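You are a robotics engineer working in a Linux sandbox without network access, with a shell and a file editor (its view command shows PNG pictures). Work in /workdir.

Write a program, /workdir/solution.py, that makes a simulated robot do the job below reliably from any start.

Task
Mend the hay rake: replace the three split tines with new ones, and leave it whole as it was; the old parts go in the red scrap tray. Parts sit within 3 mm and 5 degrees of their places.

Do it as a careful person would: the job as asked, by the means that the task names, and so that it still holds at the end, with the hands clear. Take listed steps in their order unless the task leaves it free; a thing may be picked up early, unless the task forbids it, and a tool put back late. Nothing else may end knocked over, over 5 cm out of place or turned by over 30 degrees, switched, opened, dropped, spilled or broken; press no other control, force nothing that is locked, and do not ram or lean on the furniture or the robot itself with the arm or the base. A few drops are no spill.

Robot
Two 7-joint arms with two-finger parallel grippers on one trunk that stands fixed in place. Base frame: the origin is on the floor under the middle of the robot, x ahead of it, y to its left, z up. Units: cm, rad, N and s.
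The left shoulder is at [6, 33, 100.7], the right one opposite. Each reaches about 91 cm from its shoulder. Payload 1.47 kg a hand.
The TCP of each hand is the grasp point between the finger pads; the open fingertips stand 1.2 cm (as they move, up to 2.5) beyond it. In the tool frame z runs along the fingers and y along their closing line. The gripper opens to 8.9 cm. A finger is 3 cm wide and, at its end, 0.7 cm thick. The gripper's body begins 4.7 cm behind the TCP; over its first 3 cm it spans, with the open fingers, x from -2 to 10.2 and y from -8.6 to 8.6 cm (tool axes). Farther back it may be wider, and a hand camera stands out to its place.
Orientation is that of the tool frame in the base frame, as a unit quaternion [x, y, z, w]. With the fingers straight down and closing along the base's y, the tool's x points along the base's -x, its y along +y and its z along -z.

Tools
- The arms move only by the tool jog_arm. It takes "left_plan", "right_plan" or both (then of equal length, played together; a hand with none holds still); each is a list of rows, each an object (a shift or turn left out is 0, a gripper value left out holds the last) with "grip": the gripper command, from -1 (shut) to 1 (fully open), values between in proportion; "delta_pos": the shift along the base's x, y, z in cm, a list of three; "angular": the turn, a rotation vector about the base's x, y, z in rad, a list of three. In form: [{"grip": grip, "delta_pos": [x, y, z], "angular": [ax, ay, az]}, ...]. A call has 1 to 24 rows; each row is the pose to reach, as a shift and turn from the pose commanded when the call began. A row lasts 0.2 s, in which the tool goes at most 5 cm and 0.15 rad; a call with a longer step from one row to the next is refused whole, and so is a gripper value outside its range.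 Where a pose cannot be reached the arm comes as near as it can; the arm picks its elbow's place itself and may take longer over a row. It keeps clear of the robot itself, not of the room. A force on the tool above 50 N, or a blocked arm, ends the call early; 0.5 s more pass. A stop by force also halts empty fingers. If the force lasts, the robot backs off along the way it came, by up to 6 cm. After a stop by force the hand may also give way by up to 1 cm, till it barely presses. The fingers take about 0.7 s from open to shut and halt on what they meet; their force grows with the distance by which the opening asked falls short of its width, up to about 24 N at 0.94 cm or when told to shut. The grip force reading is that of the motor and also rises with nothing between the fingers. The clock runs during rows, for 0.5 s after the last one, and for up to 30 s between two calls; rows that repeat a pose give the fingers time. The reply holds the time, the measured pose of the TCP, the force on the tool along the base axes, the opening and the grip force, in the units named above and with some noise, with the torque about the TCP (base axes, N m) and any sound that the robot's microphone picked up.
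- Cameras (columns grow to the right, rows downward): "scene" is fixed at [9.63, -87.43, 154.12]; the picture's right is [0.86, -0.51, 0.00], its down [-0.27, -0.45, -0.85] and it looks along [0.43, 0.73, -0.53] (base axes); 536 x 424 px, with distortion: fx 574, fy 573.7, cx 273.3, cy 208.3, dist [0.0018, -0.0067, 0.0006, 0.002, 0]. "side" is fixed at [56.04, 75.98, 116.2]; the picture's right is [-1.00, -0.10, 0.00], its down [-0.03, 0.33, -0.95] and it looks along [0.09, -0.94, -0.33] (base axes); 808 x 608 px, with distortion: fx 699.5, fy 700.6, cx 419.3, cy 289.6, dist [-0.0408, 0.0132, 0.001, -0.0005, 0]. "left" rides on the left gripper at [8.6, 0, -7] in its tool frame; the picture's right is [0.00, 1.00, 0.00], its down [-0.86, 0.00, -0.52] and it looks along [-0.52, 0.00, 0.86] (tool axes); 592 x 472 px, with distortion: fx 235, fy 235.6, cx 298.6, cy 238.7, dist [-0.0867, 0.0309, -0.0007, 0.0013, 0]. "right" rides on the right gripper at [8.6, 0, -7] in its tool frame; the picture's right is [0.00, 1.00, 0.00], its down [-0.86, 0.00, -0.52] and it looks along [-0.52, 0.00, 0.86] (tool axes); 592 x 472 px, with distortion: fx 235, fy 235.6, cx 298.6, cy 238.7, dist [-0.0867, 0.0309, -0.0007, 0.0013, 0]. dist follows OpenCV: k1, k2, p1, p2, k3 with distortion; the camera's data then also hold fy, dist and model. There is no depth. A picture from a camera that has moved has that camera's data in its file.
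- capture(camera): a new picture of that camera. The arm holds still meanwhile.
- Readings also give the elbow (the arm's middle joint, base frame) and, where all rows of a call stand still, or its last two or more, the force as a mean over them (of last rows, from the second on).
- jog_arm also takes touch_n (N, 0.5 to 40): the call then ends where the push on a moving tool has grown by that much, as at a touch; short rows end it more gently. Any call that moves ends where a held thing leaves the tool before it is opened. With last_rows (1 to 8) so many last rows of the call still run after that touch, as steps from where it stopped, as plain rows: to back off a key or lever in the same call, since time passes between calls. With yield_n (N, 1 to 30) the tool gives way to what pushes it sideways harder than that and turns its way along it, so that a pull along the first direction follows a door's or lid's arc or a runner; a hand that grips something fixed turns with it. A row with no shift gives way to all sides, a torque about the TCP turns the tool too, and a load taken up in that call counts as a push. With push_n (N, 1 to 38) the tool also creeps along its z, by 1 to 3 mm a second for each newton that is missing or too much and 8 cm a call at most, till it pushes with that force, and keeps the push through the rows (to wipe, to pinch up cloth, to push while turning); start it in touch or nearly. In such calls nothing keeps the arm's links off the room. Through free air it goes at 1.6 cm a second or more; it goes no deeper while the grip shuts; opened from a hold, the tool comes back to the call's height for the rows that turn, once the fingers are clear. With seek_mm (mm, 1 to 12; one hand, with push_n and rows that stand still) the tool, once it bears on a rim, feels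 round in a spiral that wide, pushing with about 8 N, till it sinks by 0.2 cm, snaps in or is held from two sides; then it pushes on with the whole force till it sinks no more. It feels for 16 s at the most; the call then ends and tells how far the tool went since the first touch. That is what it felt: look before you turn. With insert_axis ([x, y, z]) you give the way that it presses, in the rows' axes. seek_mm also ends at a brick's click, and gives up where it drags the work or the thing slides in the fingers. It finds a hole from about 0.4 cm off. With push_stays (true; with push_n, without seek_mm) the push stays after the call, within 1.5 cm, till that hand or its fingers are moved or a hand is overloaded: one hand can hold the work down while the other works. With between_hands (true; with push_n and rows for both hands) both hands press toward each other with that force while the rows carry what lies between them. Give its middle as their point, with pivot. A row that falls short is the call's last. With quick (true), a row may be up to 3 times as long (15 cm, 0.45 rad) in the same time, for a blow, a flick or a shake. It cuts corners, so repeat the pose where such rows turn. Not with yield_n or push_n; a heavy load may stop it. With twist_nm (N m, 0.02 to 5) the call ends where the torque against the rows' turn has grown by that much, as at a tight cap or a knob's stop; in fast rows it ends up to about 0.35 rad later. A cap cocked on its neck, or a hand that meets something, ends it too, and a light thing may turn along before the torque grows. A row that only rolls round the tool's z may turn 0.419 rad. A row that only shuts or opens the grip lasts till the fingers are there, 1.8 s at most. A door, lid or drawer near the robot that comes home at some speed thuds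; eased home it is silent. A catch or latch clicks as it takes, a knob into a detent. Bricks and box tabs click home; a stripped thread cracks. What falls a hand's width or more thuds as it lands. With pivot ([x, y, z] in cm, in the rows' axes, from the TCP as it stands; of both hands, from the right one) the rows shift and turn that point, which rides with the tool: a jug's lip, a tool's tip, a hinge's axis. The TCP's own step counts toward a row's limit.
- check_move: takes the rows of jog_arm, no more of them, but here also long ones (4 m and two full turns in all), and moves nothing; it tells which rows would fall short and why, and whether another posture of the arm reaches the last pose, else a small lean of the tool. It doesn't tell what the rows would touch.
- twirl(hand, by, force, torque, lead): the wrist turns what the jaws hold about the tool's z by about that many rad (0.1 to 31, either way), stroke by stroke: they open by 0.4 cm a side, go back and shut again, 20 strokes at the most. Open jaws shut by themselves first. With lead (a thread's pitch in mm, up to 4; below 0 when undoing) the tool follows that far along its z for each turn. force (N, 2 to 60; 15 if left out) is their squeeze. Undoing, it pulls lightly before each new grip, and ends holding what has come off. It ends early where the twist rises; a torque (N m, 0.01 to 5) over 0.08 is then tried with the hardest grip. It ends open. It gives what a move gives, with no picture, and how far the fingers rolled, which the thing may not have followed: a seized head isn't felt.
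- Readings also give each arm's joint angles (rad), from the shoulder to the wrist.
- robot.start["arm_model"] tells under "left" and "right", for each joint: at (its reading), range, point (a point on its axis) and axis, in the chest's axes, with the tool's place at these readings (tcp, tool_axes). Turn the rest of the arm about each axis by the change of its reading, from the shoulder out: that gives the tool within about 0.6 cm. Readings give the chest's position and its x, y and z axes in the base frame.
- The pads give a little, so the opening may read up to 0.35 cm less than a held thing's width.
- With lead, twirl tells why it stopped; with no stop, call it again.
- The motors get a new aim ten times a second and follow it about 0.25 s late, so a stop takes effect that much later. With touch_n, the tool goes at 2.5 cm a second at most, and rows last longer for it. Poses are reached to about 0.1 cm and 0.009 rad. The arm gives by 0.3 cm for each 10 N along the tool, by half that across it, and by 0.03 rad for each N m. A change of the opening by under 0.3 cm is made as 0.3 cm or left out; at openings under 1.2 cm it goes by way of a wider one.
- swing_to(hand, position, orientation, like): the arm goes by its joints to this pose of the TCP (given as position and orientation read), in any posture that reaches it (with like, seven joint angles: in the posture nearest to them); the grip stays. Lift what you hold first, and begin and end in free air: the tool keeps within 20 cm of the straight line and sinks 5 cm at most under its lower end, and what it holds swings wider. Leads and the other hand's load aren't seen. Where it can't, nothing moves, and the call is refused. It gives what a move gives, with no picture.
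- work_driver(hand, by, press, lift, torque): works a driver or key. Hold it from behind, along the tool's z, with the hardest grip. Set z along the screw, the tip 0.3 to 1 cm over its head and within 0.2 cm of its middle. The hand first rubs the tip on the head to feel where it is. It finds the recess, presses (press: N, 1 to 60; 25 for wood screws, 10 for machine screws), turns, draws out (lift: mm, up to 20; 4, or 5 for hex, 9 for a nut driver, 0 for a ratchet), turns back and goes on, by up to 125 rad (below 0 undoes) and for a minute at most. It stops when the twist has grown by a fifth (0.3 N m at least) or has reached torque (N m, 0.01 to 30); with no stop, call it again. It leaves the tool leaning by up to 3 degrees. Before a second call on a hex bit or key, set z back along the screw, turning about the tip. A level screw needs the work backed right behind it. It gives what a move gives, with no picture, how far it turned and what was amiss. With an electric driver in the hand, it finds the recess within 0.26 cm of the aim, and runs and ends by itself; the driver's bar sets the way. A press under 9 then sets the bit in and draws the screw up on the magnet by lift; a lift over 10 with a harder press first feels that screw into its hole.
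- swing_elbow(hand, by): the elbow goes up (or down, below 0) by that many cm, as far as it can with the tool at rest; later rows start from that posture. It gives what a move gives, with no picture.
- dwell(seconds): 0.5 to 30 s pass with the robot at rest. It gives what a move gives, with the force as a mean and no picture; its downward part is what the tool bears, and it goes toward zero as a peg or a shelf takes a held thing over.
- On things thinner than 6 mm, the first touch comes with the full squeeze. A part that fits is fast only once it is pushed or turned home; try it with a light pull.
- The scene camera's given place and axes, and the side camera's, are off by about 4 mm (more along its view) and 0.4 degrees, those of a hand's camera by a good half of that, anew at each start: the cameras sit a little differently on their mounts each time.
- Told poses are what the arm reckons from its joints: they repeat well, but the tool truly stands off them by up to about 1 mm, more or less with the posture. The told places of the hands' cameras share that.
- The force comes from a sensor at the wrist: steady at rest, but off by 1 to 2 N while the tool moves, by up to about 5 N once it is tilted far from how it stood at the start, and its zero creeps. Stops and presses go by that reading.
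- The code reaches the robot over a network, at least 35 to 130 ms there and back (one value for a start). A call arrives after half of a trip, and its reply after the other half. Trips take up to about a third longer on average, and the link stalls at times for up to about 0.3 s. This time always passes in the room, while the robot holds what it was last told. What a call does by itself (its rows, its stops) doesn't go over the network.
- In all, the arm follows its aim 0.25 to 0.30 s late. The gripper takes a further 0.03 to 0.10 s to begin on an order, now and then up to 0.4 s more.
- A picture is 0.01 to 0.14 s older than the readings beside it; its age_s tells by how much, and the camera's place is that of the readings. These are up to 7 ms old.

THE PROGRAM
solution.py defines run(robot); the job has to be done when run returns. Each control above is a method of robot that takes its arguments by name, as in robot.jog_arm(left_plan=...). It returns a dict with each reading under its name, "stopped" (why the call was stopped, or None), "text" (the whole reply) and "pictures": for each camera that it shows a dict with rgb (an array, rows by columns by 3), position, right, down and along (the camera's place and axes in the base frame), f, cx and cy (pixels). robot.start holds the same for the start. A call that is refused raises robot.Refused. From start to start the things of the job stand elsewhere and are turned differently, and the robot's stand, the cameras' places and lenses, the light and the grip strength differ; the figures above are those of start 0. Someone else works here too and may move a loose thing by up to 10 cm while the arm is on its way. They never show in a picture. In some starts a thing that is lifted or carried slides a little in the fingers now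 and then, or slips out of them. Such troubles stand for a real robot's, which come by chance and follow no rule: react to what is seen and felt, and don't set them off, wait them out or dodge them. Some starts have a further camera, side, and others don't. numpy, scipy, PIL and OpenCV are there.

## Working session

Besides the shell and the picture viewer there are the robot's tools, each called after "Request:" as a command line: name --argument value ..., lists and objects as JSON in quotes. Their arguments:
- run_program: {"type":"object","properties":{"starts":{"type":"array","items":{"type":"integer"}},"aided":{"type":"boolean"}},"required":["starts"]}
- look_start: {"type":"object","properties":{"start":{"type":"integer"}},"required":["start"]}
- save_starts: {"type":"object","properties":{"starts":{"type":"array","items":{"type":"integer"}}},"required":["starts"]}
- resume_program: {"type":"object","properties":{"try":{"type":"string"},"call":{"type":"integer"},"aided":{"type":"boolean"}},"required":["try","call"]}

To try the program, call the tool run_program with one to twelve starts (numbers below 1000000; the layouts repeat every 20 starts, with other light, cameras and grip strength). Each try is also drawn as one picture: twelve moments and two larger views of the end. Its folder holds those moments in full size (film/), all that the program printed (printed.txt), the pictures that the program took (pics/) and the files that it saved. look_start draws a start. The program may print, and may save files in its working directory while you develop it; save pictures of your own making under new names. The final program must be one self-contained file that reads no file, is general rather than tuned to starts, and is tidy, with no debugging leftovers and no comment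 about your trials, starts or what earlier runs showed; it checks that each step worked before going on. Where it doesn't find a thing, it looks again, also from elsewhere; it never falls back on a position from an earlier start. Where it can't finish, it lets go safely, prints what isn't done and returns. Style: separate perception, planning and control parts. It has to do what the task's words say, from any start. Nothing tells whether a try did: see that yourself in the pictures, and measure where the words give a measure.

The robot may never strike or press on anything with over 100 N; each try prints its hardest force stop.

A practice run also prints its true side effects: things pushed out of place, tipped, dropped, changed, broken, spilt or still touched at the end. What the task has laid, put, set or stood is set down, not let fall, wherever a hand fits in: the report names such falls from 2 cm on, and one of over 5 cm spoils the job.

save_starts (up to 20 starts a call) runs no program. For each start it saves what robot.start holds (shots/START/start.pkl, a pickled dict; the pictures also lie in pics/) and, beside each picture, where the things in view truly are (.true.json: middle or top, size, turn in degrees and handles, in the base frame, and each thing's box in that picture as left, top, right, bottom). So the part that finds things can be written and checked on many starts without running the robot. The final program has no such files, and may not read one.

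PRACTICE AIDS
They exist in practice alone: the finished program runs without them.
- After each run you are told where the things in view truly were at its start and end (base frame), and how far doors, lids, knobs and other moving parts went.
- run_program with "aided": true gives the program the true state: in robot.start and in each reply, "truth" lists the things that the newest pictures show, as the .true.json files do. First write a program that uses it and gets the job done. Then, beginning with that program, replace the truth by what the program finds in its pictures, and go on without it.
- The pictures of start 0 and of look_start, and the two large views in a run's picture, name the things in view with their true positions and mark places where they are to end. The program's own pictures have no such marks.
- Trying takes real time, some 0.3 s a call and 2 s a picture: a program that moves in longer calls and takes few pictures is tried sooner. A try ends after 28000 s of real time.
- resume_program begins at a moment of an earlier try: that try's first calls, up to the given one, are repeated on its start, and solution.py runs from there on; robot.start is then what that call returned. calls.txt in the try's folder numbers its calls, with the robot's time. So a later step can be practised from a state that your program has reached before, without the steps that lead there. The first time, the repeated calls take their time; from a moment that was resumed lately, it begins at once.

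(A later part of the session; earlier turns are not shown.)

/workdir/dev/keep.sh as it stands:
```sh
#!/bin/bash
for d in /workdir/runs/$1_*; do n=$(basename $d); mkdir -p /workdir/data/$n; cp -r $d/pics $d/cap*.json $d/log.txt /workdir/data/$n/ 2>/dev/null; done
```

```bash
cd /workdir/dev && cat p0_head.py p4_job.py
```

```text
"""Mend the hay rake: pull the split tines, lay them in the red tray, press new ones home.

The file has four parts: perception (pictures -> places), planning (places -> hand poses),
control (hand poses -> robot calls) and the job, which ties them together and checks each step.
Units are cm, rad and N, in the robot's base frame.
"""
import copy
import itertools
import math
from collections import Counter
from dataclasses import dataclass, field

import cv2
import numpy as np
from scipy import ndimage
from scipy.spatial.transform import Rotation

# ------------------------------------------------------------------ the parts and the workplace

BENCH_Z = 74.0
BENCH_X, BENCH_Y = (28.0, 98.0), (-56.0, 72.0)      # the area that is searched

TINE_LENGTH, TINE_RADIUS, TENON_LENGTH = 11.0, 0.7, 2.2
# A tine's outline, from the foot up: (height, radius).
TINE_OUTLINE = np.array([(0.0, 0.3), (0.25, 0.5), (2.19, 0.5), (2.2, 0.7), (7.2, 0.7),
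                         (10.7, 0.4), (11.0, 0.22)])
HOLE_RADIUS = 0.55

RAKE_TINES, RAKE_PITCH, SPLIT_TINES = 9, 5.6, 3
BEAM_TOP, BEAM_HALF = BENCH_Z + 5.2, (26.0, 1.5)
RAKE_FOOT = BEAM_TOP - TENON_LENGTH
CLAMP_OFFSET = 2.5 * RAKE_PITCH

BLOCK_TOP = BENCH_Z + 3.0
BLOCK_FOOT = BLOCK_TOP - TENON_LENGTH

TRAY_FLOOR, TRAY_RIM = BENCH_Z + 0.4, BENCH_Z + 3.0
TRAY_OUTER, TRAY_BASE, TRAY_INNER = (10.0, 6.5), (9.6, 6.1), (9.2, 5.7)     # half sizes

LEAFLET_HALF_WIDTH, LEAFLET_LENGTH, LEAFLET_LEAN = 21.15, 29.5, math.radians(30)

FULL_OPENING = 8.9
CAMERA_MOUNT = np.array([8.6, 0.0, -7.0])            # in the frame of the tool
PAD_MIDDLE = np.array([0.0, 0.0, 1.3])               # where shut fingers bear on a tine
HANDS = ("left", "right")
OUTWARD = {"left": 1.0, "right": -1.0}               # the sign of y on each hand's own side
UP = np.array([0.0, 0.0, 1.0])
DEG = math.pi / 180


class Trouble(Exception):
    """A step did not work out; the message tells why."""


def unit(vector):
    vector = np.asarray(vector, float)
    return vector / np.linalg.norm(vector, axis=-1, keepdims=True)


def heading(angle):
    """The level unit vector at this angle from the base's x."""
    return np.array([math.cos(angle), math.sin(angle), 0.0])


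def bearing(vector):
    return math.atan2(vector[1], vector[0])


def at_height(point, z):
    return np.array([point[0], point[1], z], float)


def turn(rotation_vector):
    return Rotation.from_rotvec(rotation_vector).as_matrix()


def turn_between(old, new):
    """The rotation vector that takes the axes `old` to the axes `new`."""
    return Rotation.from_matrix(new @ old.T).as_rotvec()


def tine_radius(height):
    return np.interp(height, *TINE_OUTLINE.T)


@dataclass(eq=False)
class Pose:
    """A place and axes (as columns) of the tool."""
    point: np.ndarray
    axes: np.ndarray

    def shifted(self, shift):
        return Pose(self.point + shift, self.axes)

    def backed(self, distance):
        return self.shifted(-distance * self.axes[:, 2])

    def raised_to(self, z):
        return Pose(at_height(self.point, max(z, self.point[2])), self.axes)

    def is_near(self, other, distance, angle):
        return (np.linalg.norm(other.point - self.point) < distance
                and np.linalg.norm(turn_between(self.axes, other.axes)) < angle)

    def to_tool(self, tine):
        return Tine((tine.foot - self.point) @ self.axes, tine.axis @ self.axes, tine.split)

    def to_base(self, tine):
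        return Tine(self.point + self.axes @ tine.foot, self.axes @ tine.axis, tine.split)


@dataclass(eq=False)
class Tine:
    """A tine: the middle of its foot, and the direction from the foot to the tip."""
    foot: np.ndarray
    axis: np.ndarray
    split: bool = False

    def at(self, height):
        return self.foot + np.multiply.outer(height, self.axis)

    @property
    def middle(self):
        return self.at(TINE_LENGTH / 2)

    @property
    def level(self):
        return abs(self.axis[2]) < 0.08

    def centred(self):
        """A tine in the tool's frame, once the fingers have shut on it."""
        return Tine(self.foot * [1, 0, 1], unit(self.axis * [1, 0, 1]), self.split)

    def reversed(self):
        return Tine(self.at(TINE_LENGTH), -self.axis, self.split)

    def moved(self, pivot, rotation_vector, shift=0.0):
        rotation = turn(rotation_vector)
        return Tine(pivot + rotation @ (self.foot - pivot) + shift, rotation @ self.axis, self.split)


@dataclass(eq=False)
class Oblong:
    """A long thing on the bench: its middle, and the bearing of its long side."""
    middle: np.ndarray
    angle: float

    @property
    def along(self):
        return heading(self.angle)

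    @property
    def across(self):
        return heading(self.angle - math.pi / 2)

    def point(self, along, across, z):
        return (at_height(self.middle, 0) + np.multiply.outer(along, self.along)
                + np.multiply.outer(across, self.across) + np.multiply.outer(z, UP))

    def moved(self, change):
        """The same thing, shifted by x and y and turned by an angle."""
        return type(self)(self.middle + [change[0], change[1], 0], self.angle + change[2])

    def local(self, points):
        """Where points lie along and across the thing."""
        offset = np.asarray(points) - self.middle
        return np.stack([offset @ self.along, offset @ self.across], -1)


class Rake(Oblong):
    def seat(self, index):
        """A tine as it stands when it is home in the hole of that number."""
        return Tine(self.point((index - RAKE_TINES // 2) * RAKE_PITCH, 0, RAKE_FOOT), UP)


def finger_reach(opening):
    """How far the fingertips stand beyond the tool's point at this opening."""
    return 2.45 - 1.25 * (opening / FULL_OPENING) ** 3


def hand_boxes(opening):
    """The hand as boxes in the tool's frame: rows of (low corner, high corner)."""
    half, tip = opening / 2, finger_reach(opening)
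    boxes = [((0, -2.4, -13), (10.8, 2.4, -4.7)),                                 # camera
             ((-4.6, -5.5, -27), (4.6, 5.5, -10)),                                # wrist
             ((-2.6, -half - 5.3, -10), (2.6, half + 5.3, -4.6))]                 # body
    for thick, low, high in ((0.7, 1.2, 0), (1.3, 4.3, 1.2), (2.4, 5.3, 4.3), (3.5, tip + 4.7, 5.3)):
        boxes.append(((-1.5, half, tip - low), (1.5, half + thick, tip - high)))
        boxes.append(((-1.5, -half - thick, tip - low), (1.5, -half, tip - high)))
    return np.array(boxes, float)


def balls(points, radius):
    points = np.reshape(points, (-1, 3))
    return np.c_[points, np.full(len(points), radius)]


def tine_balls(tine):
    heights = np.linspace(0.5, TINE_LENGTH - 0.4, 12)
    return np.c_[tine.at(heights), tine_radius(heights)]


def segment_gap(first, second):
    """The least distance between the axes of two tines."""
    heights = np.linspace(0, TINE_LENGTH, 12)
    return np.linalg.norm(first.at(heights)[:, None] - second.at(heights), axis=2).min()


def rake_balls(rake, filled):
    """The beam, its two clamps and the tines in the holes `filled`, as balls (x, y, z, radius)."""
    parts = [tine_balls(rake.seat(index)) for index in filled]
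    along = np.linspace(0.7 - BEAM_HALF[0], BEAM_HALF[0] - 0.7, 50)
    for across, z in itertools.product((-0.9, 0.9), (BEAM_TOP - 0.7, BEAM_TOP - 2.5)):
        parts.append(balls(rake.point(along, across, z), 0.75))
    for clamp in (-CLAMP_OFFSET, CLAMP_OFFSET):
        parts.append(balls(rake.point(clamp, np.linspace(-3.6, 3.6, 9), BEAM_TOP + 0.1), 0.85))
        for side in (-1.4, 0, 1.4):
            parts.append(balls(rake.point(clamp + side, np.linspace(-5.3, 5.3, 9), BENCH_Z + 1), 1.1))
    return np.vstack(parts)


def block_balls(feet):
    """The block under spare tines whose feet are at these places."""
    corners = [(x, y, BLOCK_TOP - BLOCK_FOOT - 1) for x in (-1.5, 0, 1.5) for y in (-1.5, 0, 1.5)]
    return balls(np.reshape(feet, (-1, 1, 3)) + corners, 1.1)


def rim_points(tray, half, z, steps=np.linspace(-1, 1, 20)):
    return np.vstack([tray.point(steps * half[0], side * half[1], z) for side in (-1, 1)]
                     + [tray.point(side * half[0], steps * half[1], z) for side in (-1, 1)])


def tray_balls(tray):
    half = np.add(TRAY_OUTER, TRAY_INNER) / 2
    return np.vstack([balls(rim_points(tray, half, z), 0.4) for z in (TRAY_RIM - 0.4, TRAY_RIM - 1.6)])


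def leaflet_points(leaflet, along, up):
    """Points of the leaning leaflet; both numbers run from -1 to 1 over it."""
    length = (up + 1) / 2 * LEAFLET_LENGTH
    return leaflet.point(along * LEAFLET_HALF_WIDTH, length * math.sin(LEAFLET_LEAN),
                         BENCH_Z + length * math.cos(LEAFLET_LEAN))


def leaflet_balls(leaflet, lowest=-1.0, radius=0.5):
    along, up = np.meshgrid(np.linspace(-1, 1, 22), np.linspace(lowest, 1, 15))
    return balls(leaflet_points(leaflet, along, up), radius)


# ------------------------------------------------------------------------------------- the job

SURVEYS = (((26, 22), (11, 0)), ((38, 45), (0, -15)))      # pairs of (y, azimuth in degrees)
TRIES, MOST_STEPS = 4, 70                                  # how often one step may fail; steps in all
# Where the foot is tried next if it meets the beam: (ahead, aside) from where the hole was seen.
PECKS = ((0, 0), (-0.3, 0), (0.4, 0), (0.1, 0.3), (0.1, -0.3), (0.8, 0), (-0.6, 0), (1.2, 0), (-0.95, 0))


@dataclass(eq=False)
class Stray:
    """A tine that has left the hand: where it is taken to be, and whether it was seen there."""
    tine: Tine
    seen: bool = False
    tried: list = field(default_factory=list)       # the slants at which the hand has gone at it


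class Job:
    """What is known of the bench, and the steps that mend the rake."""

    def __init__(self, robot):
        self.station = Station(robot)
        self.arms = {hand: Arm(self.station, hand) for hand in HANDS}
        self.arm = self.arms["left"]            # the arm at work; the other one is parked
        self.held = self.taken_at = None        # the tine in its fingers, and where it was gripped
        self.rake = self.tray = self.leaflet = None
        self.seats, self.holes = [], {}         # what is in each hole; holes as seen from near by
        self.spares, self.block = [], []        # new tines in the block; the block's holes
        self.scrap, self.scrapped = np.zeros((0, 2)), 0     # where the tray is covered; by how many
        self.bumps = []                         # places in the tray where the hand met something
        self.strays, self.failures, self.checked = [], Counter(), False

    # -- keeping track

    def holes_with(self, *states):
        return [index for index, state in enumerate(self.seats) if state in states]

    def lying(self):
        return [stray.tine for stray in self.strays if stray.seen]

    def new_strays(self):
        return sum(not stray.tine.split for stray in self.strays)

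    def rake_shape(self, but=None):
        return rake_balls(self.rake, set(self.holes_with("sound", "split", "set")) - {but})

    def obstacles(self, seat=None, tine=None):
        """All that is on the bench, as balls; but for the tine in that seat, and that tine."""
        parts = [self.rake_shape(seat), block_balls(self.block), tray_balls(self.tray)]
        parts += [tine_balls(other) for other in self.spares + self.lying() if other is not tine]
        return np.vstack(parts + ([leaflet_balls(self.leaflet)] if self.leaflet else []))

    def in_tray(self, points):
        return (np.abs(self.tray.local(points)) < TRAY_OUTER).all()

    def in_block(self, tine):
        return any(np.linalg.norm(tine.foot - hole) < 1.5 for hole in self.block)

    def note_stray(self):
        self.strays.insert(0, Stray(self.arm.pose.to_base(self.held)))
        self.held = None

    def use(self, hand):
        for other in HANDS:
            if other != hand:
                self.arms[other].park()
        self.arm = self.arms[hand]
        return self.arm

    def choose(self, plan, usual, what):
        """Plans a step for the usual hand, and for the other one if that is hard; takes the better."""
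        options = [(cost, (usual, way)) for cost, way in plan(self.arms[usual])]
        if all(cost > 3 for cost, _ in options):
            other, = set(HANDS) - {usual}
            options += [(cost + 2, (other, way)) for cost, way in plan(self.arms[other])]
        hand, way = cheapest(options, what)
        return self.use(hand), way

    # -- looking

    def view(self):
        """A new picture, without the tine in the hand."""
        view = self.arm.view()
        return view.without(tine_balls(view.pose.to_base(self.held))) if self.held else view

    def past_rake(self, views):
        return [view.without(self.rake_shape()) for view in views]

    def look_across(self, stations):
        views = []
        for hand in sorted(HANDS, key=lambda hand: hand != self.arm.hand):
            arm = self.use(hand)
            arm.set_opening(FULL_OPENING)
            for y, azimuth in stations:
                arm.travel(survey_pose(hand, y, azimuth * DEG))
                if not arm.mount_error.any():
                    arm.mount_error = find_mount_error([arm.view()])
                views.append(arm.view())
        return views

    def look_down(self, target):
        """Pictures of a place on the bench from above; with the hand at work if it holds a tine."""
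        def plan(arm):
            free = arm is self.arm or not self.held
            return plan_looks(arm, at_height(target, BENCH_Z), self.obstacles()) if free else []

        arm, poses = self.choose(plan, self.arm.hand, "look there")
        views = []
        for pose in poses:
            arm.travel(pose)
            if not (self.held or views):
                arm.set_opening(FULL_OPENING)
            views.append(self.view())
        return views

    def survey(self):
        """Finds the rake, its split tines, the tray, the spares and the leaflet."""
        views = []
        for stations in SURVEYS:
            views += self.look_across(stations)
            self.rake = find_rake(views)
            if self.rake:
                self.seats = [seat_state(views, self.rake, index) for index in range(RAKE_TINES)]
                rest = self.past_rake(views)
                self.tray, self.leaflet = find_tray(rest), find_leaflet(rest)
                self.note_spares(views)
                if self.tray and self.spares and len(self.holes_with("sound")) == RAKE_TINES - SPLIT_TINES:
                    return
        if not (self.rake and self.tray):
            raise Trouble("the rake or the red tray is not to be seen")

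    def spares_in(self, views):
        return [spare for spare in find_spares(self.past_rake(views), self.spares)
                if room_round(spare, self.rake_shape()) > 1.2]

    def note_spares(self, views):
        """Keeps the block's empty holes in mind for as long as the block has not been moved."""
        self.spares = self.spares_in(views)
        if not all(map(self.in_block, self.spares)):
< truncated lines 388-520 >
...of that number."""
        def plan(arm):
            return [(cost, (spare, *grip)) for spare in self.spares
                    for cost, grip in plan_pick(arm, spare, self.rake.seat(index), self.obstacles(tine=spare),
                                                self.obstacles(tine=spare))]

        if not self.spares:
            self.note_spares(self.look_across(SURVEYS[self.failures["take_spare", index] // 2]))
        arm, (spare, azimuth, tilt) = self.choose(plan, "left", "get a new tine")
        arm.set_opening(GRIP_OPENING)
        arm.travel(pick_pose(spare, azimuth, tilt).shifted(14 * UP), then=[pick_pose(spare, azimuth, tilt)])
        for rise in (8, 0):
            self.note_spares([arm.view()])
            same = [other for other in self.spares if np.linalg.norm(other.foot - spare.foot) < 1.5]
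            if not same:
                raise Trouble("the new tine is not where it was")
            spare = same[0]
            pose = pick_pose(spare, azimuth, tilt)
            if clearance([pose], GRIP_OPENING, self.obstacles(tine=spare)) < 0:
                raise Trouble("there is less room round the new tine than it seemed")
            arm.go(Pose(at_height(pose.point, arm.pose.point[2] - 1), pose.axes), pose.shifted(rise * UP),
                   step=1, touch_n=6)
        arm.settle(pose)
        self.grip(spare)
        self.spares = [other for other in self.spares if other is not spare]
        self.lift()

    def insert(self, index):
        """Sets the new tine in the hand into an empty hole, and lets it go there."""
        arm, seat = self.arm, self.rake.seat(index)
        azimuth = cheapest(plan_insert(arm, seat, self.held, self.obstacles()), "reach the hole")
        pose = upright_pose(self.held, seat.foot, azimuth)
        self.carry(pose.shifted(10 * UP), pose)
        self.check_held()
        views = [self.view()]
        arm.go(upright_pose(self.held, seat.at(6), azimuth), step=1, touch_n=5)
        hole = find_hole(views + [self.view()], seat.foot)
        if hole is None:
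            raise Trouble("the empty hole is not to be seen")
        self.holes[index] = at_height(hole, RAKE_FOOT)
        self.station.sounds.clear()
        self.peck(self.holes[index], azimuth)
        arm.set_opening(RELEASE_OPENING + 0.6)
        self.seats[index], self.held = "sound" if self.station.heard("snap") else "set", None
        arm.go(arm.pose.shifted(9 * UP))

    def peck(self, foot, azimuth):
        """Tries the held tine at a hole and round it till it sinks in.

        Where its foot meets the beam instead, the height of that touch tells how far it juts out.
        """
        arm, pecks, rest = self.arm, list(PECKS), self.arm.force()
        for _ in PECKS:
            aim = Oblong(foot, azimuth).point(*pecks[0], RAKE_FOOT)
            home = upright_pose(self.held, aim, azimuth)
            over = home.shifted((TENON_LENGTH + 1.5) * UP)
            if not arm.follow([over], step=1, touch_n=4):
                arm.settle(over)
            proud = self.sink(home, rest)
            if proud < 1.3:
                return
            arm.shift(2.5 * UP, 0.5)
            if abs(proud - TENON_LENGTH) > 0.4:
                self.held = lengthened(self.held, proud - TENON_LENGTH)
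            else:
                pecks.pop(0)
        raise Trouble("the new tine does not go into the hole")

    def sink(self, home, rest):
        """Lowers a held tine, giving way to the hole's wall; returns how far above home it stops."""
        arm = self.arm
        for push in (3, 5, 5, 5, 5, 5):
            arm.shift((home.point[2] - 0.6 - arm.pose.point[2]) * UP, 0.2, touch_n=push)
            proud = arm.pose.point[2] - home.point[2]
            note("proud", proud)
            if not arm.holds:
                raise Trouble("the tine is no longer in the hand")
            if proud < 0.5 or arm.reading("contact_force")[2] - rest[2] > 12:
                break
            if not arm.ease(rest, np.eye(3)[:2]) and push > 3:
                break
        return proud

    def press(self, index):
        """Presses a tine that stands in its hole with the shut fingertips till it snaps home."""
        seat = Tine(self.holes.get(index, self.rake.seat(index).foot), UP)
        arm, pose = self.choose(lambda arm: plan_press(arm, seat), self.arm.hand, "press the tine")
        arm.travel(pose.shifted(6 * UP), then=[pose], height=pose.point[2] + 6)
        tine, support = fit_tine([arm.view()], seat, np.diag([0.05, 0.05, 0.5]), 0.01 * np.eye(3)[:2], TENON_LENGTH)
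        note("standing", support, tine.foot - seat.foot, tine.axis)
        if support < 0.5:
            self.seats[index] = "nothing"
            self.strays.append(Stray(seat))
            raise Trouble("the new tine does not stand in its hole")
        pose = Pose(at_height(tine.at(TINE_LENGTH), pose.point[2]), pose.axes)
        arm.set_opening(0)
        arm.settle(pose.shifted(2.5 * UP))
        rest = arm.force()
        self.station.sounds.clear()
        arm.shift(-3 * UP, 0.15, touch_n=4)
        for _ in range(25):
            push, proud = arm.reading("contact_force")[2] - rest[2], arm.pose.point[2] - pose.point[2]
            if self.station.heard("snap") or push > 38 or proud < -0.6:
                break
            arm.jog([{"delta_pos": [0, 0, -0.2]}] * 3)
        note("pressed", push, proud, self.station.sounds)
        arm.shift(6 * UP)
        if not (self.station.heard("snap") or (push > 38 and proud < 0.25)):
            raise Trouble("the new tine did not go home")
        self.seats[index] = "sound"

    # -- fallen tines

    def search(self, stray):
        """Looks for a tine that has left the hand: where it fell first, then farther off."""
        lost, tries = stray.tine, self.failures["search", stray]
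        if lost.split and self.count_scrap(self.look_down(self.tray.middle)):
            return self.strays.remove(stray)
        along = self.rake.local(lost.middle)[0]
        place = (lost.middle, None, self.rake.point(along, 12, 0), self.rake.point(along, -10, 0))[tries]
        views = self.look_across(SURVEYS[0]) if place is None else self.look_down(place)
        if self.stands_again(views, lost):
            return self.strays.remove(stray)
        for rough in self.loose_in(views, lost, 35)[:3]:
            near = place is not None and np.linalg.norm(rough.middle[:2] - place[:2]) < 10
            for tine in [rough] if near else self.loose_in(self.look_down(rough.middle), rough, 6):
                stray.tine, stray.seen = tine, True
                return None
        raise Trouble("a fallen tine is not to be seen")

    def stands_again(self, views, lost):
        """Whether a tine that left the hand has dropped into a hole of the rake or of the block."""
        for index in self.holes_with("nothing"):
            state = seat_state(views, self.rake, index)
            if state == ("split" if lost.split else "sound") and segment_gap(lost, self.rake.seat(index)) < 12:
                self.seats[index] = "split" if lost.split else "set"
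                return True
        spares = [] if lost.split else [spare for spare in self.spares_in(views) if self.in_block(spare)]
        if not spares or len(spares) + self.new_strays() <= len(self.holes_with("nothing", "split")):
            return False
        self.spares = spares
        return True

    def loose_in(self, views, lost, reach):
        """The tines like a lost one that pictures show near it, but for those already known."""
        self.tray = fit_tray(self.past_rake(views), self.tray) or self.tray
        known = [self.rake_shape()] + [tine_balls(tine) for tine in self.spares + self.lying()]
        known += [leaflet_balls(self.leaflet, -0.75, 1.2)] if self.leaflet else []      # it has tines drawn on it
        views = [view.without(np.vstack(known)) for view in views]
        found = find_loose(views, lost.split, lost.middle, reach, self.obstacles())
        return [tine for tine in found if not (tine.split and self.in_tray(tine.at([0.5, TINE_LENGTH - 0.5])))]

    def gather(self, stray):
        """Picks a fallen tine up, or else rolls it into the open.

        A new one is gripped, if it can be, so that it can be stood upright.
        """
        def plan(arm):
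            options = [] if tine.split else plan_gather(arm, tine, floor, UPRIGHT_SLANTS, obstacles)
            options += [(cost + detour, way) for cost, way in plan_gather(arm, tine, floor, OTHER_SLANTS, obstacles)]
            options = [(cost + 2 * stray.tried.count(way.slant), way) for cost, way in options]
            return options + [(cost + detour + 2.5, way) for cost, way in plan_roll(arm, tine, floor, obstacles)
                              if len(stray.tried) < 2 * TRIES]

        tine, obstacles = stray.tine, within(self.obstacles(tine=stray.tine), stray.tine.middle, 35)
        floor, detour = TRAY_FLOOR if self.in_tray(tine.middle) else BENCH_Z, 0 if tine.split else 5
        stray.seen = False                                  # if this fails, it is looked for anew
        arm, way = self.choose(plan, "right" if tine.split else self.arm.hand, "grip the fallen tine")
        note("grip", arm.hand, way)
        stray.tried.append(way.slant)
        tine = self.close_in(stray, way, floor)
        pose, depth = way.pose(tine, floor)
        arm.go(pose.shifted(6 * UP), pose.shifted(2 * UP), step=1, touch_n=5)
        arm.settle(pose.shifted(2 * UP))
        touched = arm.follow([pose.shifted(-0.5 * UP * (depth < 1))], step=0.12, touch_n=2.5)
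        note("gather height", arm.pose.point - pose.point)
        if isinstance(way, Roll):
            arm.shift(way.stroke(tine), 0.2, push_n=4)
            arm.shift(UP, 0.15)
            arm.go(arm.pose.raised_to(TRAVEL_Z))
            return
        if touched:                                         # the fingertips move ahead as they shut
            arm.shift((0.12 + (finger_reach(way.opening) - finger_reach(3)) * pose.axes[2, 2]) * UP)
        if way.skew:
            arm.set_opening(2 * TINE_RADIUS)
            arm.set_opening(RELEASE_OPENING)
        self.grip(way.swung(tine))
        self.strays.remove(stray)
        arm.shift(way_from_under(self.rake, tine) + 0.3 * UP, 0.4, touch_n=8)
        self.lift()

    def close_in(self, stray, way, floor):
        """Comes down to a little above a fallen tine; returns it as it is seen from there."""
        arm, tine = self.arm, stray.tine
        pose, _ = way.pose(tine, floor)
        arm.set_opening(FULL_OPENING)
        arm.travel(pose.raised_to(TRAVEL_Z), then=[pose])
        views = [arm.view()]
        arm.set_opening(way.opening)
        arm.go(pose.shifted(7 * UP), step=1.5, touch_n=6)
        views = self.past_rake(views + [arm.view()])
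        seen, support = fit_loose(views, tine, floor)
        note("close", support, seen.middle - tine.middle, seen.axis @ tine.axis, foot_first(views, seen))
        if support < 0.55:
            raise Trouble("the fallen tine is not where it seemed")
        if seen.axis @ tine.axis < 0 and not tine.split and foot_first(views, seen) > 0.4:
            stray.tine, stray.seen = seen, True
            raise Trouble("the fallen tine lies the other way round")
        return seen if seen.axis @ tine.axis > 0 else seen.reversed()

    def turn_over(self):
        """Lays a tine on the bench whose grip does not serve, to take it again."""
        pose = cheapest(plan_turn_over(self.arm, self.rake, self.held, self.obstacles()), "lay the tine down")
        self.carry(pose.shifted(14 * UP), pose)
        self.arm.go(pose.shifted(2 * UP), step=1, touch_n=6)
        self.lower(pose)
        self.let_go()

    # -- the order of things

    def check(self):
        """Looks the finished work over, and notes what is amiss."""
        views = self.look_across(SURVEYS[0])
        for index in self.holes_with("sound"):
            self.seats[index] = seat_state(views, self.rake, index)
        self.checked = True

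    def next_step(self):
        """The step that is due, as (name, arguments...); None if nothing more can be done."""
        empty = self.holes_with("nothing")[::-1]
        if self.held and self.held.split:
            due = [("discard",), ("turn_over",)]
        elif self.held:
            due = [("insert", index) for index in empty if -15 * DEG < slant_of(self.held) < 58 * DEG]
            due += [("turn_over",)]
        else:
            due = [("press", index) for index in self.holes_with("set")]
            strays = [("gather" if stray.seen else "search", stray) for stray in self.strays]
            due += [step for step in strays if self.failures[step] < TRIES / 2]
            due += [("pull", index) for index in self.holes_with("split")]
            due += [("take_spare", index) for index in empty[self.new_strays():]]
            due += strays + [("check",)] * (not self.checked)
        return next((step for step in due if self.failures[step] < TRIES), None)

    def come_free(self):
        """After a step has gone wrong: notes a tine that has fallen, and lifts the hand clear."""
        arm = self.arm
        if self.held and not arm.holds:
            self.note_stray()
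        if not self.held:
            arm.set_opening(max(arm.opening, RELEASE_OPENING))
        arm.follow([arm.pose.raised_to(TRAVEL_Z)], step=1.5)

    def mend(self):
        self.survey()
        for _ in range(MOST_STEPS):
            step = self.next_step()
            note("STEP", step)
            if step is None:
                break
            try:
                getattr(self, step[0])(*step[1:])
                self.failures[step] = 0
            except (Trouble, self.station.robot.Refused) as trouble:
                print(f"{step[0]}: {trouble}")
                note("TROUBLE", trouble)
                self.failures[step] += 1
                self.come_free()

    def leave(self):
        """Puts a tine that is still in the hand back where it was taken, and parks both arms."""
        if self.held:
            self.arm.travel(self.taken_at.shifted(4 * UP), then=[self.taken_at])
            self.arm.follow([self.taken_at], step=0.2, touch_n=4)
            self.arm.set_opening(RELEASE_OPENING)
        for arm in self.arms.values():
            arm.park()

    def undone(self):
        words = {"set": "a tine that is not home", "split": "a split tine", "nothing": "no tine"}
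        left = [f"hole {index + 1} holds {words[self.seats[index]]}" for index in self.holes_with(*words)]
        if self.scrapped < SPLIT_TINES:
            left.append(f"only {self.scrapped} of the split tines are in the tray")
        return left


def run(robot):
    job = Job(robot)
    for part in (job.mend, job.leave):
        try:
            part()
        except (Trouble, robot.Refused) as trouble:
            print(f"Stopped: {trouble}")
    print("Not done: " + "; ".join(job.undone()) if job.undone() else "The rake is mended.")
```

```bash
cd /workdir/dev && ./keep.sh 016; sed -n 135,280p p4_job.py
```

```text
    def note_spares(self, views):
        """Keeps the block's empty holes in mind for as long as the block has not been moved."""
        self.spares = self.spares_in(views)
        if not all(map(self.in_block, self.spares)):
            self.block = [spare.foot for spare in self.spares]

    def check_tray(self, view):
        """Whether the tray is where it was; finds it again if it is not."""
        before, self.tray = self.tray, fit_tray(self.past_rake([view]), self.tray) or self.look_for_tray()
        corners = [rim_points(tray, TRAY_OUTER, 0) for tray in (before, self.tray)]
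        return np.abs(corners[0] - corners[1]).max() < 0.7

    def look_for_tray(self):
        tray = find_tray(self.past_rake(self.look_down(self.tray.middle)))
        if tray is None:
            raise Trouble("the red tray is no longer to be seen")
        return tray.moved((0, 0, math.pi * round((self.tray.angle - tray.angle) / math.pi)))

    def count_scrap(self, views):
        """Whether pictures from above show one more tine in the tray than before."""
        scrap = tray_contents(self.past_rake(views), self.tray)
        note("scrap", len(self.scrap), len(scrap))
        more = len(scrap) - len(self.scrap) > 0.3 * TINE_CELLS
        if more:
            self.scrap, self.scrapped = scrap, self.scrapped + 1
        return more

    def check_held(self):
        """Looks how the tine sits in the fingers; a change is checked against a second background."""
        arm, views = self.arm, [self.arm.view()]
        seen = find_held(views, self.held)
        if arm.holds and (seen is None or np.linalg.norm(seen.foot - self.held.foot) > 0.3):
            arm.follow([arm.pose.shifted(7 * UP)], step=1.5)
            seen = find_held(views + [arm.view()], self.held)
        if not arm.holds:
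            raise Trouble("the tine is no longer in the hand")
        self.held = seen or self.held

    # -- the steps

    def grip(self, tine):
        self.arm.set_opening(0)
        if not self.arm.holds:
            raise Trouble("the fingers did not close on the tine")
        self.taken_at = self.arm.pose
        self.held = self.taken_at.to_tool(tine).centred()
        for step in self.failures:              # what went wrong in an earlier grip counts no more
            if step[0] in ("discard", "insert", "turn_over"):
                self.failures[step] = 0

    def lift(self):
        self.arm.go(self.arm.pose.shifted(3 * UP), step=0.5)
        self.arm.go(self.arm.pose.shifted(5 * UP), step=1.5)
        self.check_held()

    def carry(self, pose, then):
        """Travels to a pose with the held tine clear of the rake, however far it hangs down."""
        height = RAKE_FOOT + TINE_LENGTH + np.linalg.norm(self.held.foot) + 3
        self.arm.travel(pose, [then], max(TRAVEL_Z, height))

    def pull(self, index):
        """Draws a split tine out of the beam."""
        arm, azimuth = self.choose(lambda arm: plan_pull(arm, self.rake, index, self.obstacles(index)),
                                   "right", "reach a split tine")
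        pose = pull_pose(self.rake.seat(index), azimuth)
        arm.set_opening(GRIP_OPENING)
        arm.travel(pose.backed(7).shifted(7 * UP), then=[pose.backed(5), pose])
        views = [arm.view()]
        arm.go(pose.backed(5))
        views.append(arm.view())
        near, _ = fit_rake(views, self.rake, [other for other in self.holes_with("sound", "split")
                                              if abs(other - index) <= 1])
        self.seats[index] = seat_state(views, near, index)
        if self.seats[index] != "split":
            raise Trouble("from near by, that is no split tine")
        pose = pull_pose(near.seat(index), azimuth)
        arm.go(pose.backed(4), pose, step=1, touch_n=8)
        arm.settle(pose)
        rest = arm.force()
        self.grip(Tine(near.seat(index).foot, UP, split=True))
        arm.ease(rest, pose.axes.T[1:2])
        twist = 4 * DEG * self.failures["pull", index]
        self.station.sounds.clear()
        arm.jog([{"delta_pos": [0, 0, 0.11 * row], "angular": [0, 0, twist * math.sin(row * math.pi / 6)]}
                 for row in range(1, 13)], pivot=at_height(near.seat(index).foot - pose.point, 0).tolist())
        if not self.station.heard("pop") and rest[2] - arm.force()[2] > 5:
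            self.held = None
            raise Trouble("the split tine sits too tight")
        self.seats[index] = "nothing"
        arm.go(arm.pose.shifted(3.2 * UP), step=0.5)
        if find_hole([self.view()], near.seat(index).foot) is None and not self.station.heard("pop"):
            self.seats[index], self.held = "split", None
            raise Trouble("the split tine stayed in its hole")

    def lower(self, pose):
        """Lowers the hand till it touches; returns how far above that pose this was."""
        stopped = self.arm.follow([pose.shifted(-0.8 * UP)], step=0.2, touch_n=3)
        if not self.arm.holds:
            raise Trouble(f"the tine is no longer in the hand ({stopped})")
        return self.arm.pose.point[2] - pose.point[2]

    def let_go(self):
        """Leaves a held tine lying, and lifts the hand; the tine counts as a stray until it is seen."""
        self.arm.set_opening(RELEASE_OPENING)
        self.note_stray()
        self.station.call("dwell", seconds=1.5)             # it comes to rest between the fingers
        self.arm.shift(2 * UP, 0.4)
        self.arm.go(self.arm.pose.raised_to(TRAVEL_Z))
        self.arm.set_opening(FULL_OPENING)

    def discard(self):
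        """Lays the split tine in the hand flat in the tray."""
        def over_tray():
            scrap = balls(self.tray.point(*np.vstack([self.scrap, *self.bumps]).T, TRAY_FLOOR + 0.9), 0.4)
            pose = cheapest(plan_lay(arm, self.tray, self.held, scrap, self.obstacles()), "reach the tray")
            self.carry(pose.raised_to(TRAVEL_Z), pose)
            return pose

        arm = self.arm
        over_tray()
        self.check_held()
        self.check_tray(self.view())
        pose = over_tray()
        arm.go(pose.shifted(12 * UP))
        arm.go(pose.shifted(3 * UP), step=1, touch_n=6)
        if not self.check_tray(self.view()):
            raise Trouble("the tray has been moved")
        if self.lower(pose) > (0.8 if len(self.bumps) < 2 else 3.2):
            self.bumps.append(self.tray.local(pose.point))
            raise Trouble("the hand met something before it was down")
        self.bumps = []
        self.let_go()
        if self.count_scrap([arm.view()]):
            self.strays.pop(0)

    def take_spare(self, index):
        """Lifts a new tine out of the block, in a grip that suits the hole of that number."""
        def plan(arm):
            return [(cost, (spare, *grip)) for spare in self.spares
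                    for cost, grip in plan_pick(arm, spare, self.rake.seat(index), self.obstacles(tine=spare),
                                                self.obstacles(tine=spare))]

        if not self.spares:
            self.note_spares(self.look_across(SURVEYS[self.failures["take_spare", index] // 2]))
        arm, (spare, azimuth, tilt) = self.choose(plan, "left", "get a new tine")
```

```bash
cd /workdir/dev && cat p3_ctrl.py; ls ../runs | tail -30; cat ../runs/016_*122*/printed.txt | head -40
```

```text
# ------------------------------------------------------------------------------------- control

MAX_ROWS, ROW_TURN = 24, 0.12


class Station:
    """The robot's calls, with its newest readings and what it has heard."""

    def __init__(self, robot):
        self.robot, self.readings, self.sounds = robot, robot.start, []

    def call(self, name, **arguments):
        reply = getattr(self.robot, name)(**arguments)
        if "left_position" in reply:
            self.readings = reply
        self.sounds += [line for line in reply["text"].splitlines() if line.startswith("heard")]
        return reply

    def heard(self, word):
        return any(word in sound for sound in self.sounds)


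class Arm(Kinematics):
    """One arm and its gripper."""

    def __init__(self, station, hand):
        super().__init__(station.robot.start, hand)
        self.station, self.mount_error = station, np.zeros(3)

    def reading(self, name):
        return self.station.readings[f"{self.hand}_{name}"]

    @property
    def pose(self):
        return Pose(np.array(self.reading("position")),
                    Rotation.from_quat(self.reading("orientation")).as_matrix())

    @property
    def opening(self):
        return self.reading("grip_width")

    @property
    def holds(self):
        return 0.5 < self.opening < 2.0 and self.reading("grasp_force") > 8

    def view(self):
        picture = self.station.call("capture", camera=self.hand)["pictures"][self.hand]
        return View(picture, self.pose, self.opening, self.mount_error)

    def jog(self, rows, **options):
        """Plays rows; returns why they were stopped, if they were."""
        return self.station.call("jog_arm", **{f"{self.hand}_plan": rows}, **options)["stopped"]

    def force(self):
        """The steady force on the tool."""
        self.jog([{"delta_pos": [0, 0, 0]}] * 3)
        return np.array(self.reading("contact_force"))

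    def set_opening(self, opening):
        grip = float(np.clip(2 * opening / FULL_OPENING - 1, -1, 1))
        self.jog([{"grip": grip}] * 3)

    def shift(self, shift, step=2.0, **options):
        count = min(MAX_ROWS, max(1, math.ceil(np.linalg.norm(shift) / step)))
        rows = [{"delta_pos": (np.asarray(shift) * (row + 1) / count).tolist()} for row in range(count)]
        return self.jog(rows, **options)

    def row_to(self, pose):
        now = self.pose
        return {"delta_pos": (pose.point - now.point).tolist(),
                "angular": turn_between(now.axes, pose.axes).tolist()}

    def is_at(self, pose, distance=0.6):
        return self.pose.is_near(pose, distance, 0.06)

    def can_follow(self, poses):
        rows = [self.row_to(pose) for pose in poses]
        try:
            return "short" not in self.station.call("check_move", **{f"{self.hand}_plan": rows})["text"]
        except self.station.robot.Refused:
            return False

    def follow(self, poses, step=3.0, **options):
        """Goes in straight lines through poses; returns why it was stopped, if it was."""
        path = [self.pose]
        for pose in poses:
            start = path[-1]
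            shift, rotation = pose.point - start.point, turn_between(start.axes, pose.axes)
            count = max(1, math.ceil(max(np.linalg.norm(shift) / step, np.linalg.norm(rotation) / ROW_TURN)))
            path += [Pose(start.point + shift * part, turn(rotation * part) @ start.axes)
                     for part in np.arange(1, count + 1) / count]
        for first in range(1, len(path), MAX_ROWS):
            if not self.is_at(path[first - 1], 1.0):
                return "the arm fell short"
            stopped = self.jog([self.row_to(pose) for pose in path[first:first + MAX_ROWS]], **options)
            if stopped:
                return stopped
        return None

    def go(self, *poses, step=3.0, **options):
        """Goes through poses, and makes sure that it has come to the last one."""
        stopped = self.follow(poses, step, **options)
        if not stopped and not self.is_at(poses[-1]) and self.is_at(poses[-1], 2.0):
            stopped = self.follow(poses[-1:], step, **options)      # it set out bent by a load
        if stopped or not self.is_at(poses[-1]):
            raise Trouble(f"the {self.hand} hand did not get there ({stopped or 'it fell short'})")

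    def settle(self, pose):
        """Takes out what small error is left at a pose."""
        for _ in range(3):
            if np.linalg.norm(pose.point - self.pose.point) < 0.07:
                break
            self.go(pose)

    def swing(self, pose, angles):
        """Goes by the joints into a given posture; False if the robot will not."""
        try:
            self.station.call("swing_to", hand=self.hand, position=pose.point.tolist(),
                              orientation=Rotation.from_matrix(pose.axes).as_quat().tolist(),
                              like=angles.tolist())
        except self.station.robot.Refused:
            return False
        return self.is_at(pose)

    def travel(self, pose, then=(), height=TRAVEL_Z):
        """Goes up, over everything and down to a pose, in a posture that can go on to `then`."""
        lifted, above = self.pose.raised_to(height), pose.raised_to(height)
        hub = self.hub(above)
        angles = self.posture(hub, ANY_ROLL)[1]
        if angles is None or abs(angles[6] - self.reading("joint angles")[6]) < 2.9:
            for way in ([], [hub], [self.hub(lifted), hub]):
                if self.can_follow([lifted, *way, above, pose, *then]):
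                    return self.go(lifted, *way, above, pose)
        self.go(lifted)
        self.follow([self.hub(lifted)])
        if angles is None or not self.swing(hub, angles) or not self.can_follow([above, pose, *then]):
            self.dead_ends.append(above)
            raise Trouble(f"the {self.hand} arm finds no way there")
        return self.go(above, pose)

    def park(self):
        """Goes out of the other arm's way, and back into the usual posture."""
        pose = rest_pose(self.hand)
        if not self.is_at(pose):
            self.travel(pose)
        angles = self.posture(pose)[1]
        if np.abs(angles - self.reading("joint angles")).max() > 0.5:
            self.swing(pose, angles)

    def ease(self, rest, directions):
        """Gives way to what pushes the tool along these directions; False if nothing does."""
        push = np.transpose(directions) @ (directions @ (self.force() - rest))
        size = np.linalg.norm(push)
        if size > 2:
            self.shift(push / size * np.clip(0.015 * size, 0.08, 0.3))
        return size > 2

    def hub(self, pose):
        """The same bearing as a pose, but high up and at an easy distance from the shoulder."""
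        offset = at_height(pose.point - self.shoulder, 0)
        distance = np.clip(np.linalg.norm(offset), 40.0, 50.0)
        return Pose(at_height(self.shoulder + distance * unit(offset), TRAVEL_Z + 9), pose.axes)

013_start108
013_start113
013_start115
013_start117
014_start120
014_start121
014_start122
014_start123
014_start124
014_start125
014_start126
014_start127
014_start128
014_start129
014_start130
014_start131
015_start59
015_start62
015_start70
015_start76
016_start122
016_start123
016_start132
016_start133
016_start134
016_start135
016_start136
016_start137
016_start138
016_start139
discard: the tray has been moved
discard: the tray has been moved
insert: the left hand did not get there (stopped in row 14 (left hand): the held thing left the tool; the commanded pose is now the measured one)
gather: the left hand did not get there (stopped in row 6 (left hand): the held thing left the tool; the commanded pose is now the measured one)
gather: the fingers did not close on the tine
insert: the left hand did not get there (stopped in row 13 (left hand): the held thing left the tool; the commanded pose is now the measured one)
The rake is mended.
```

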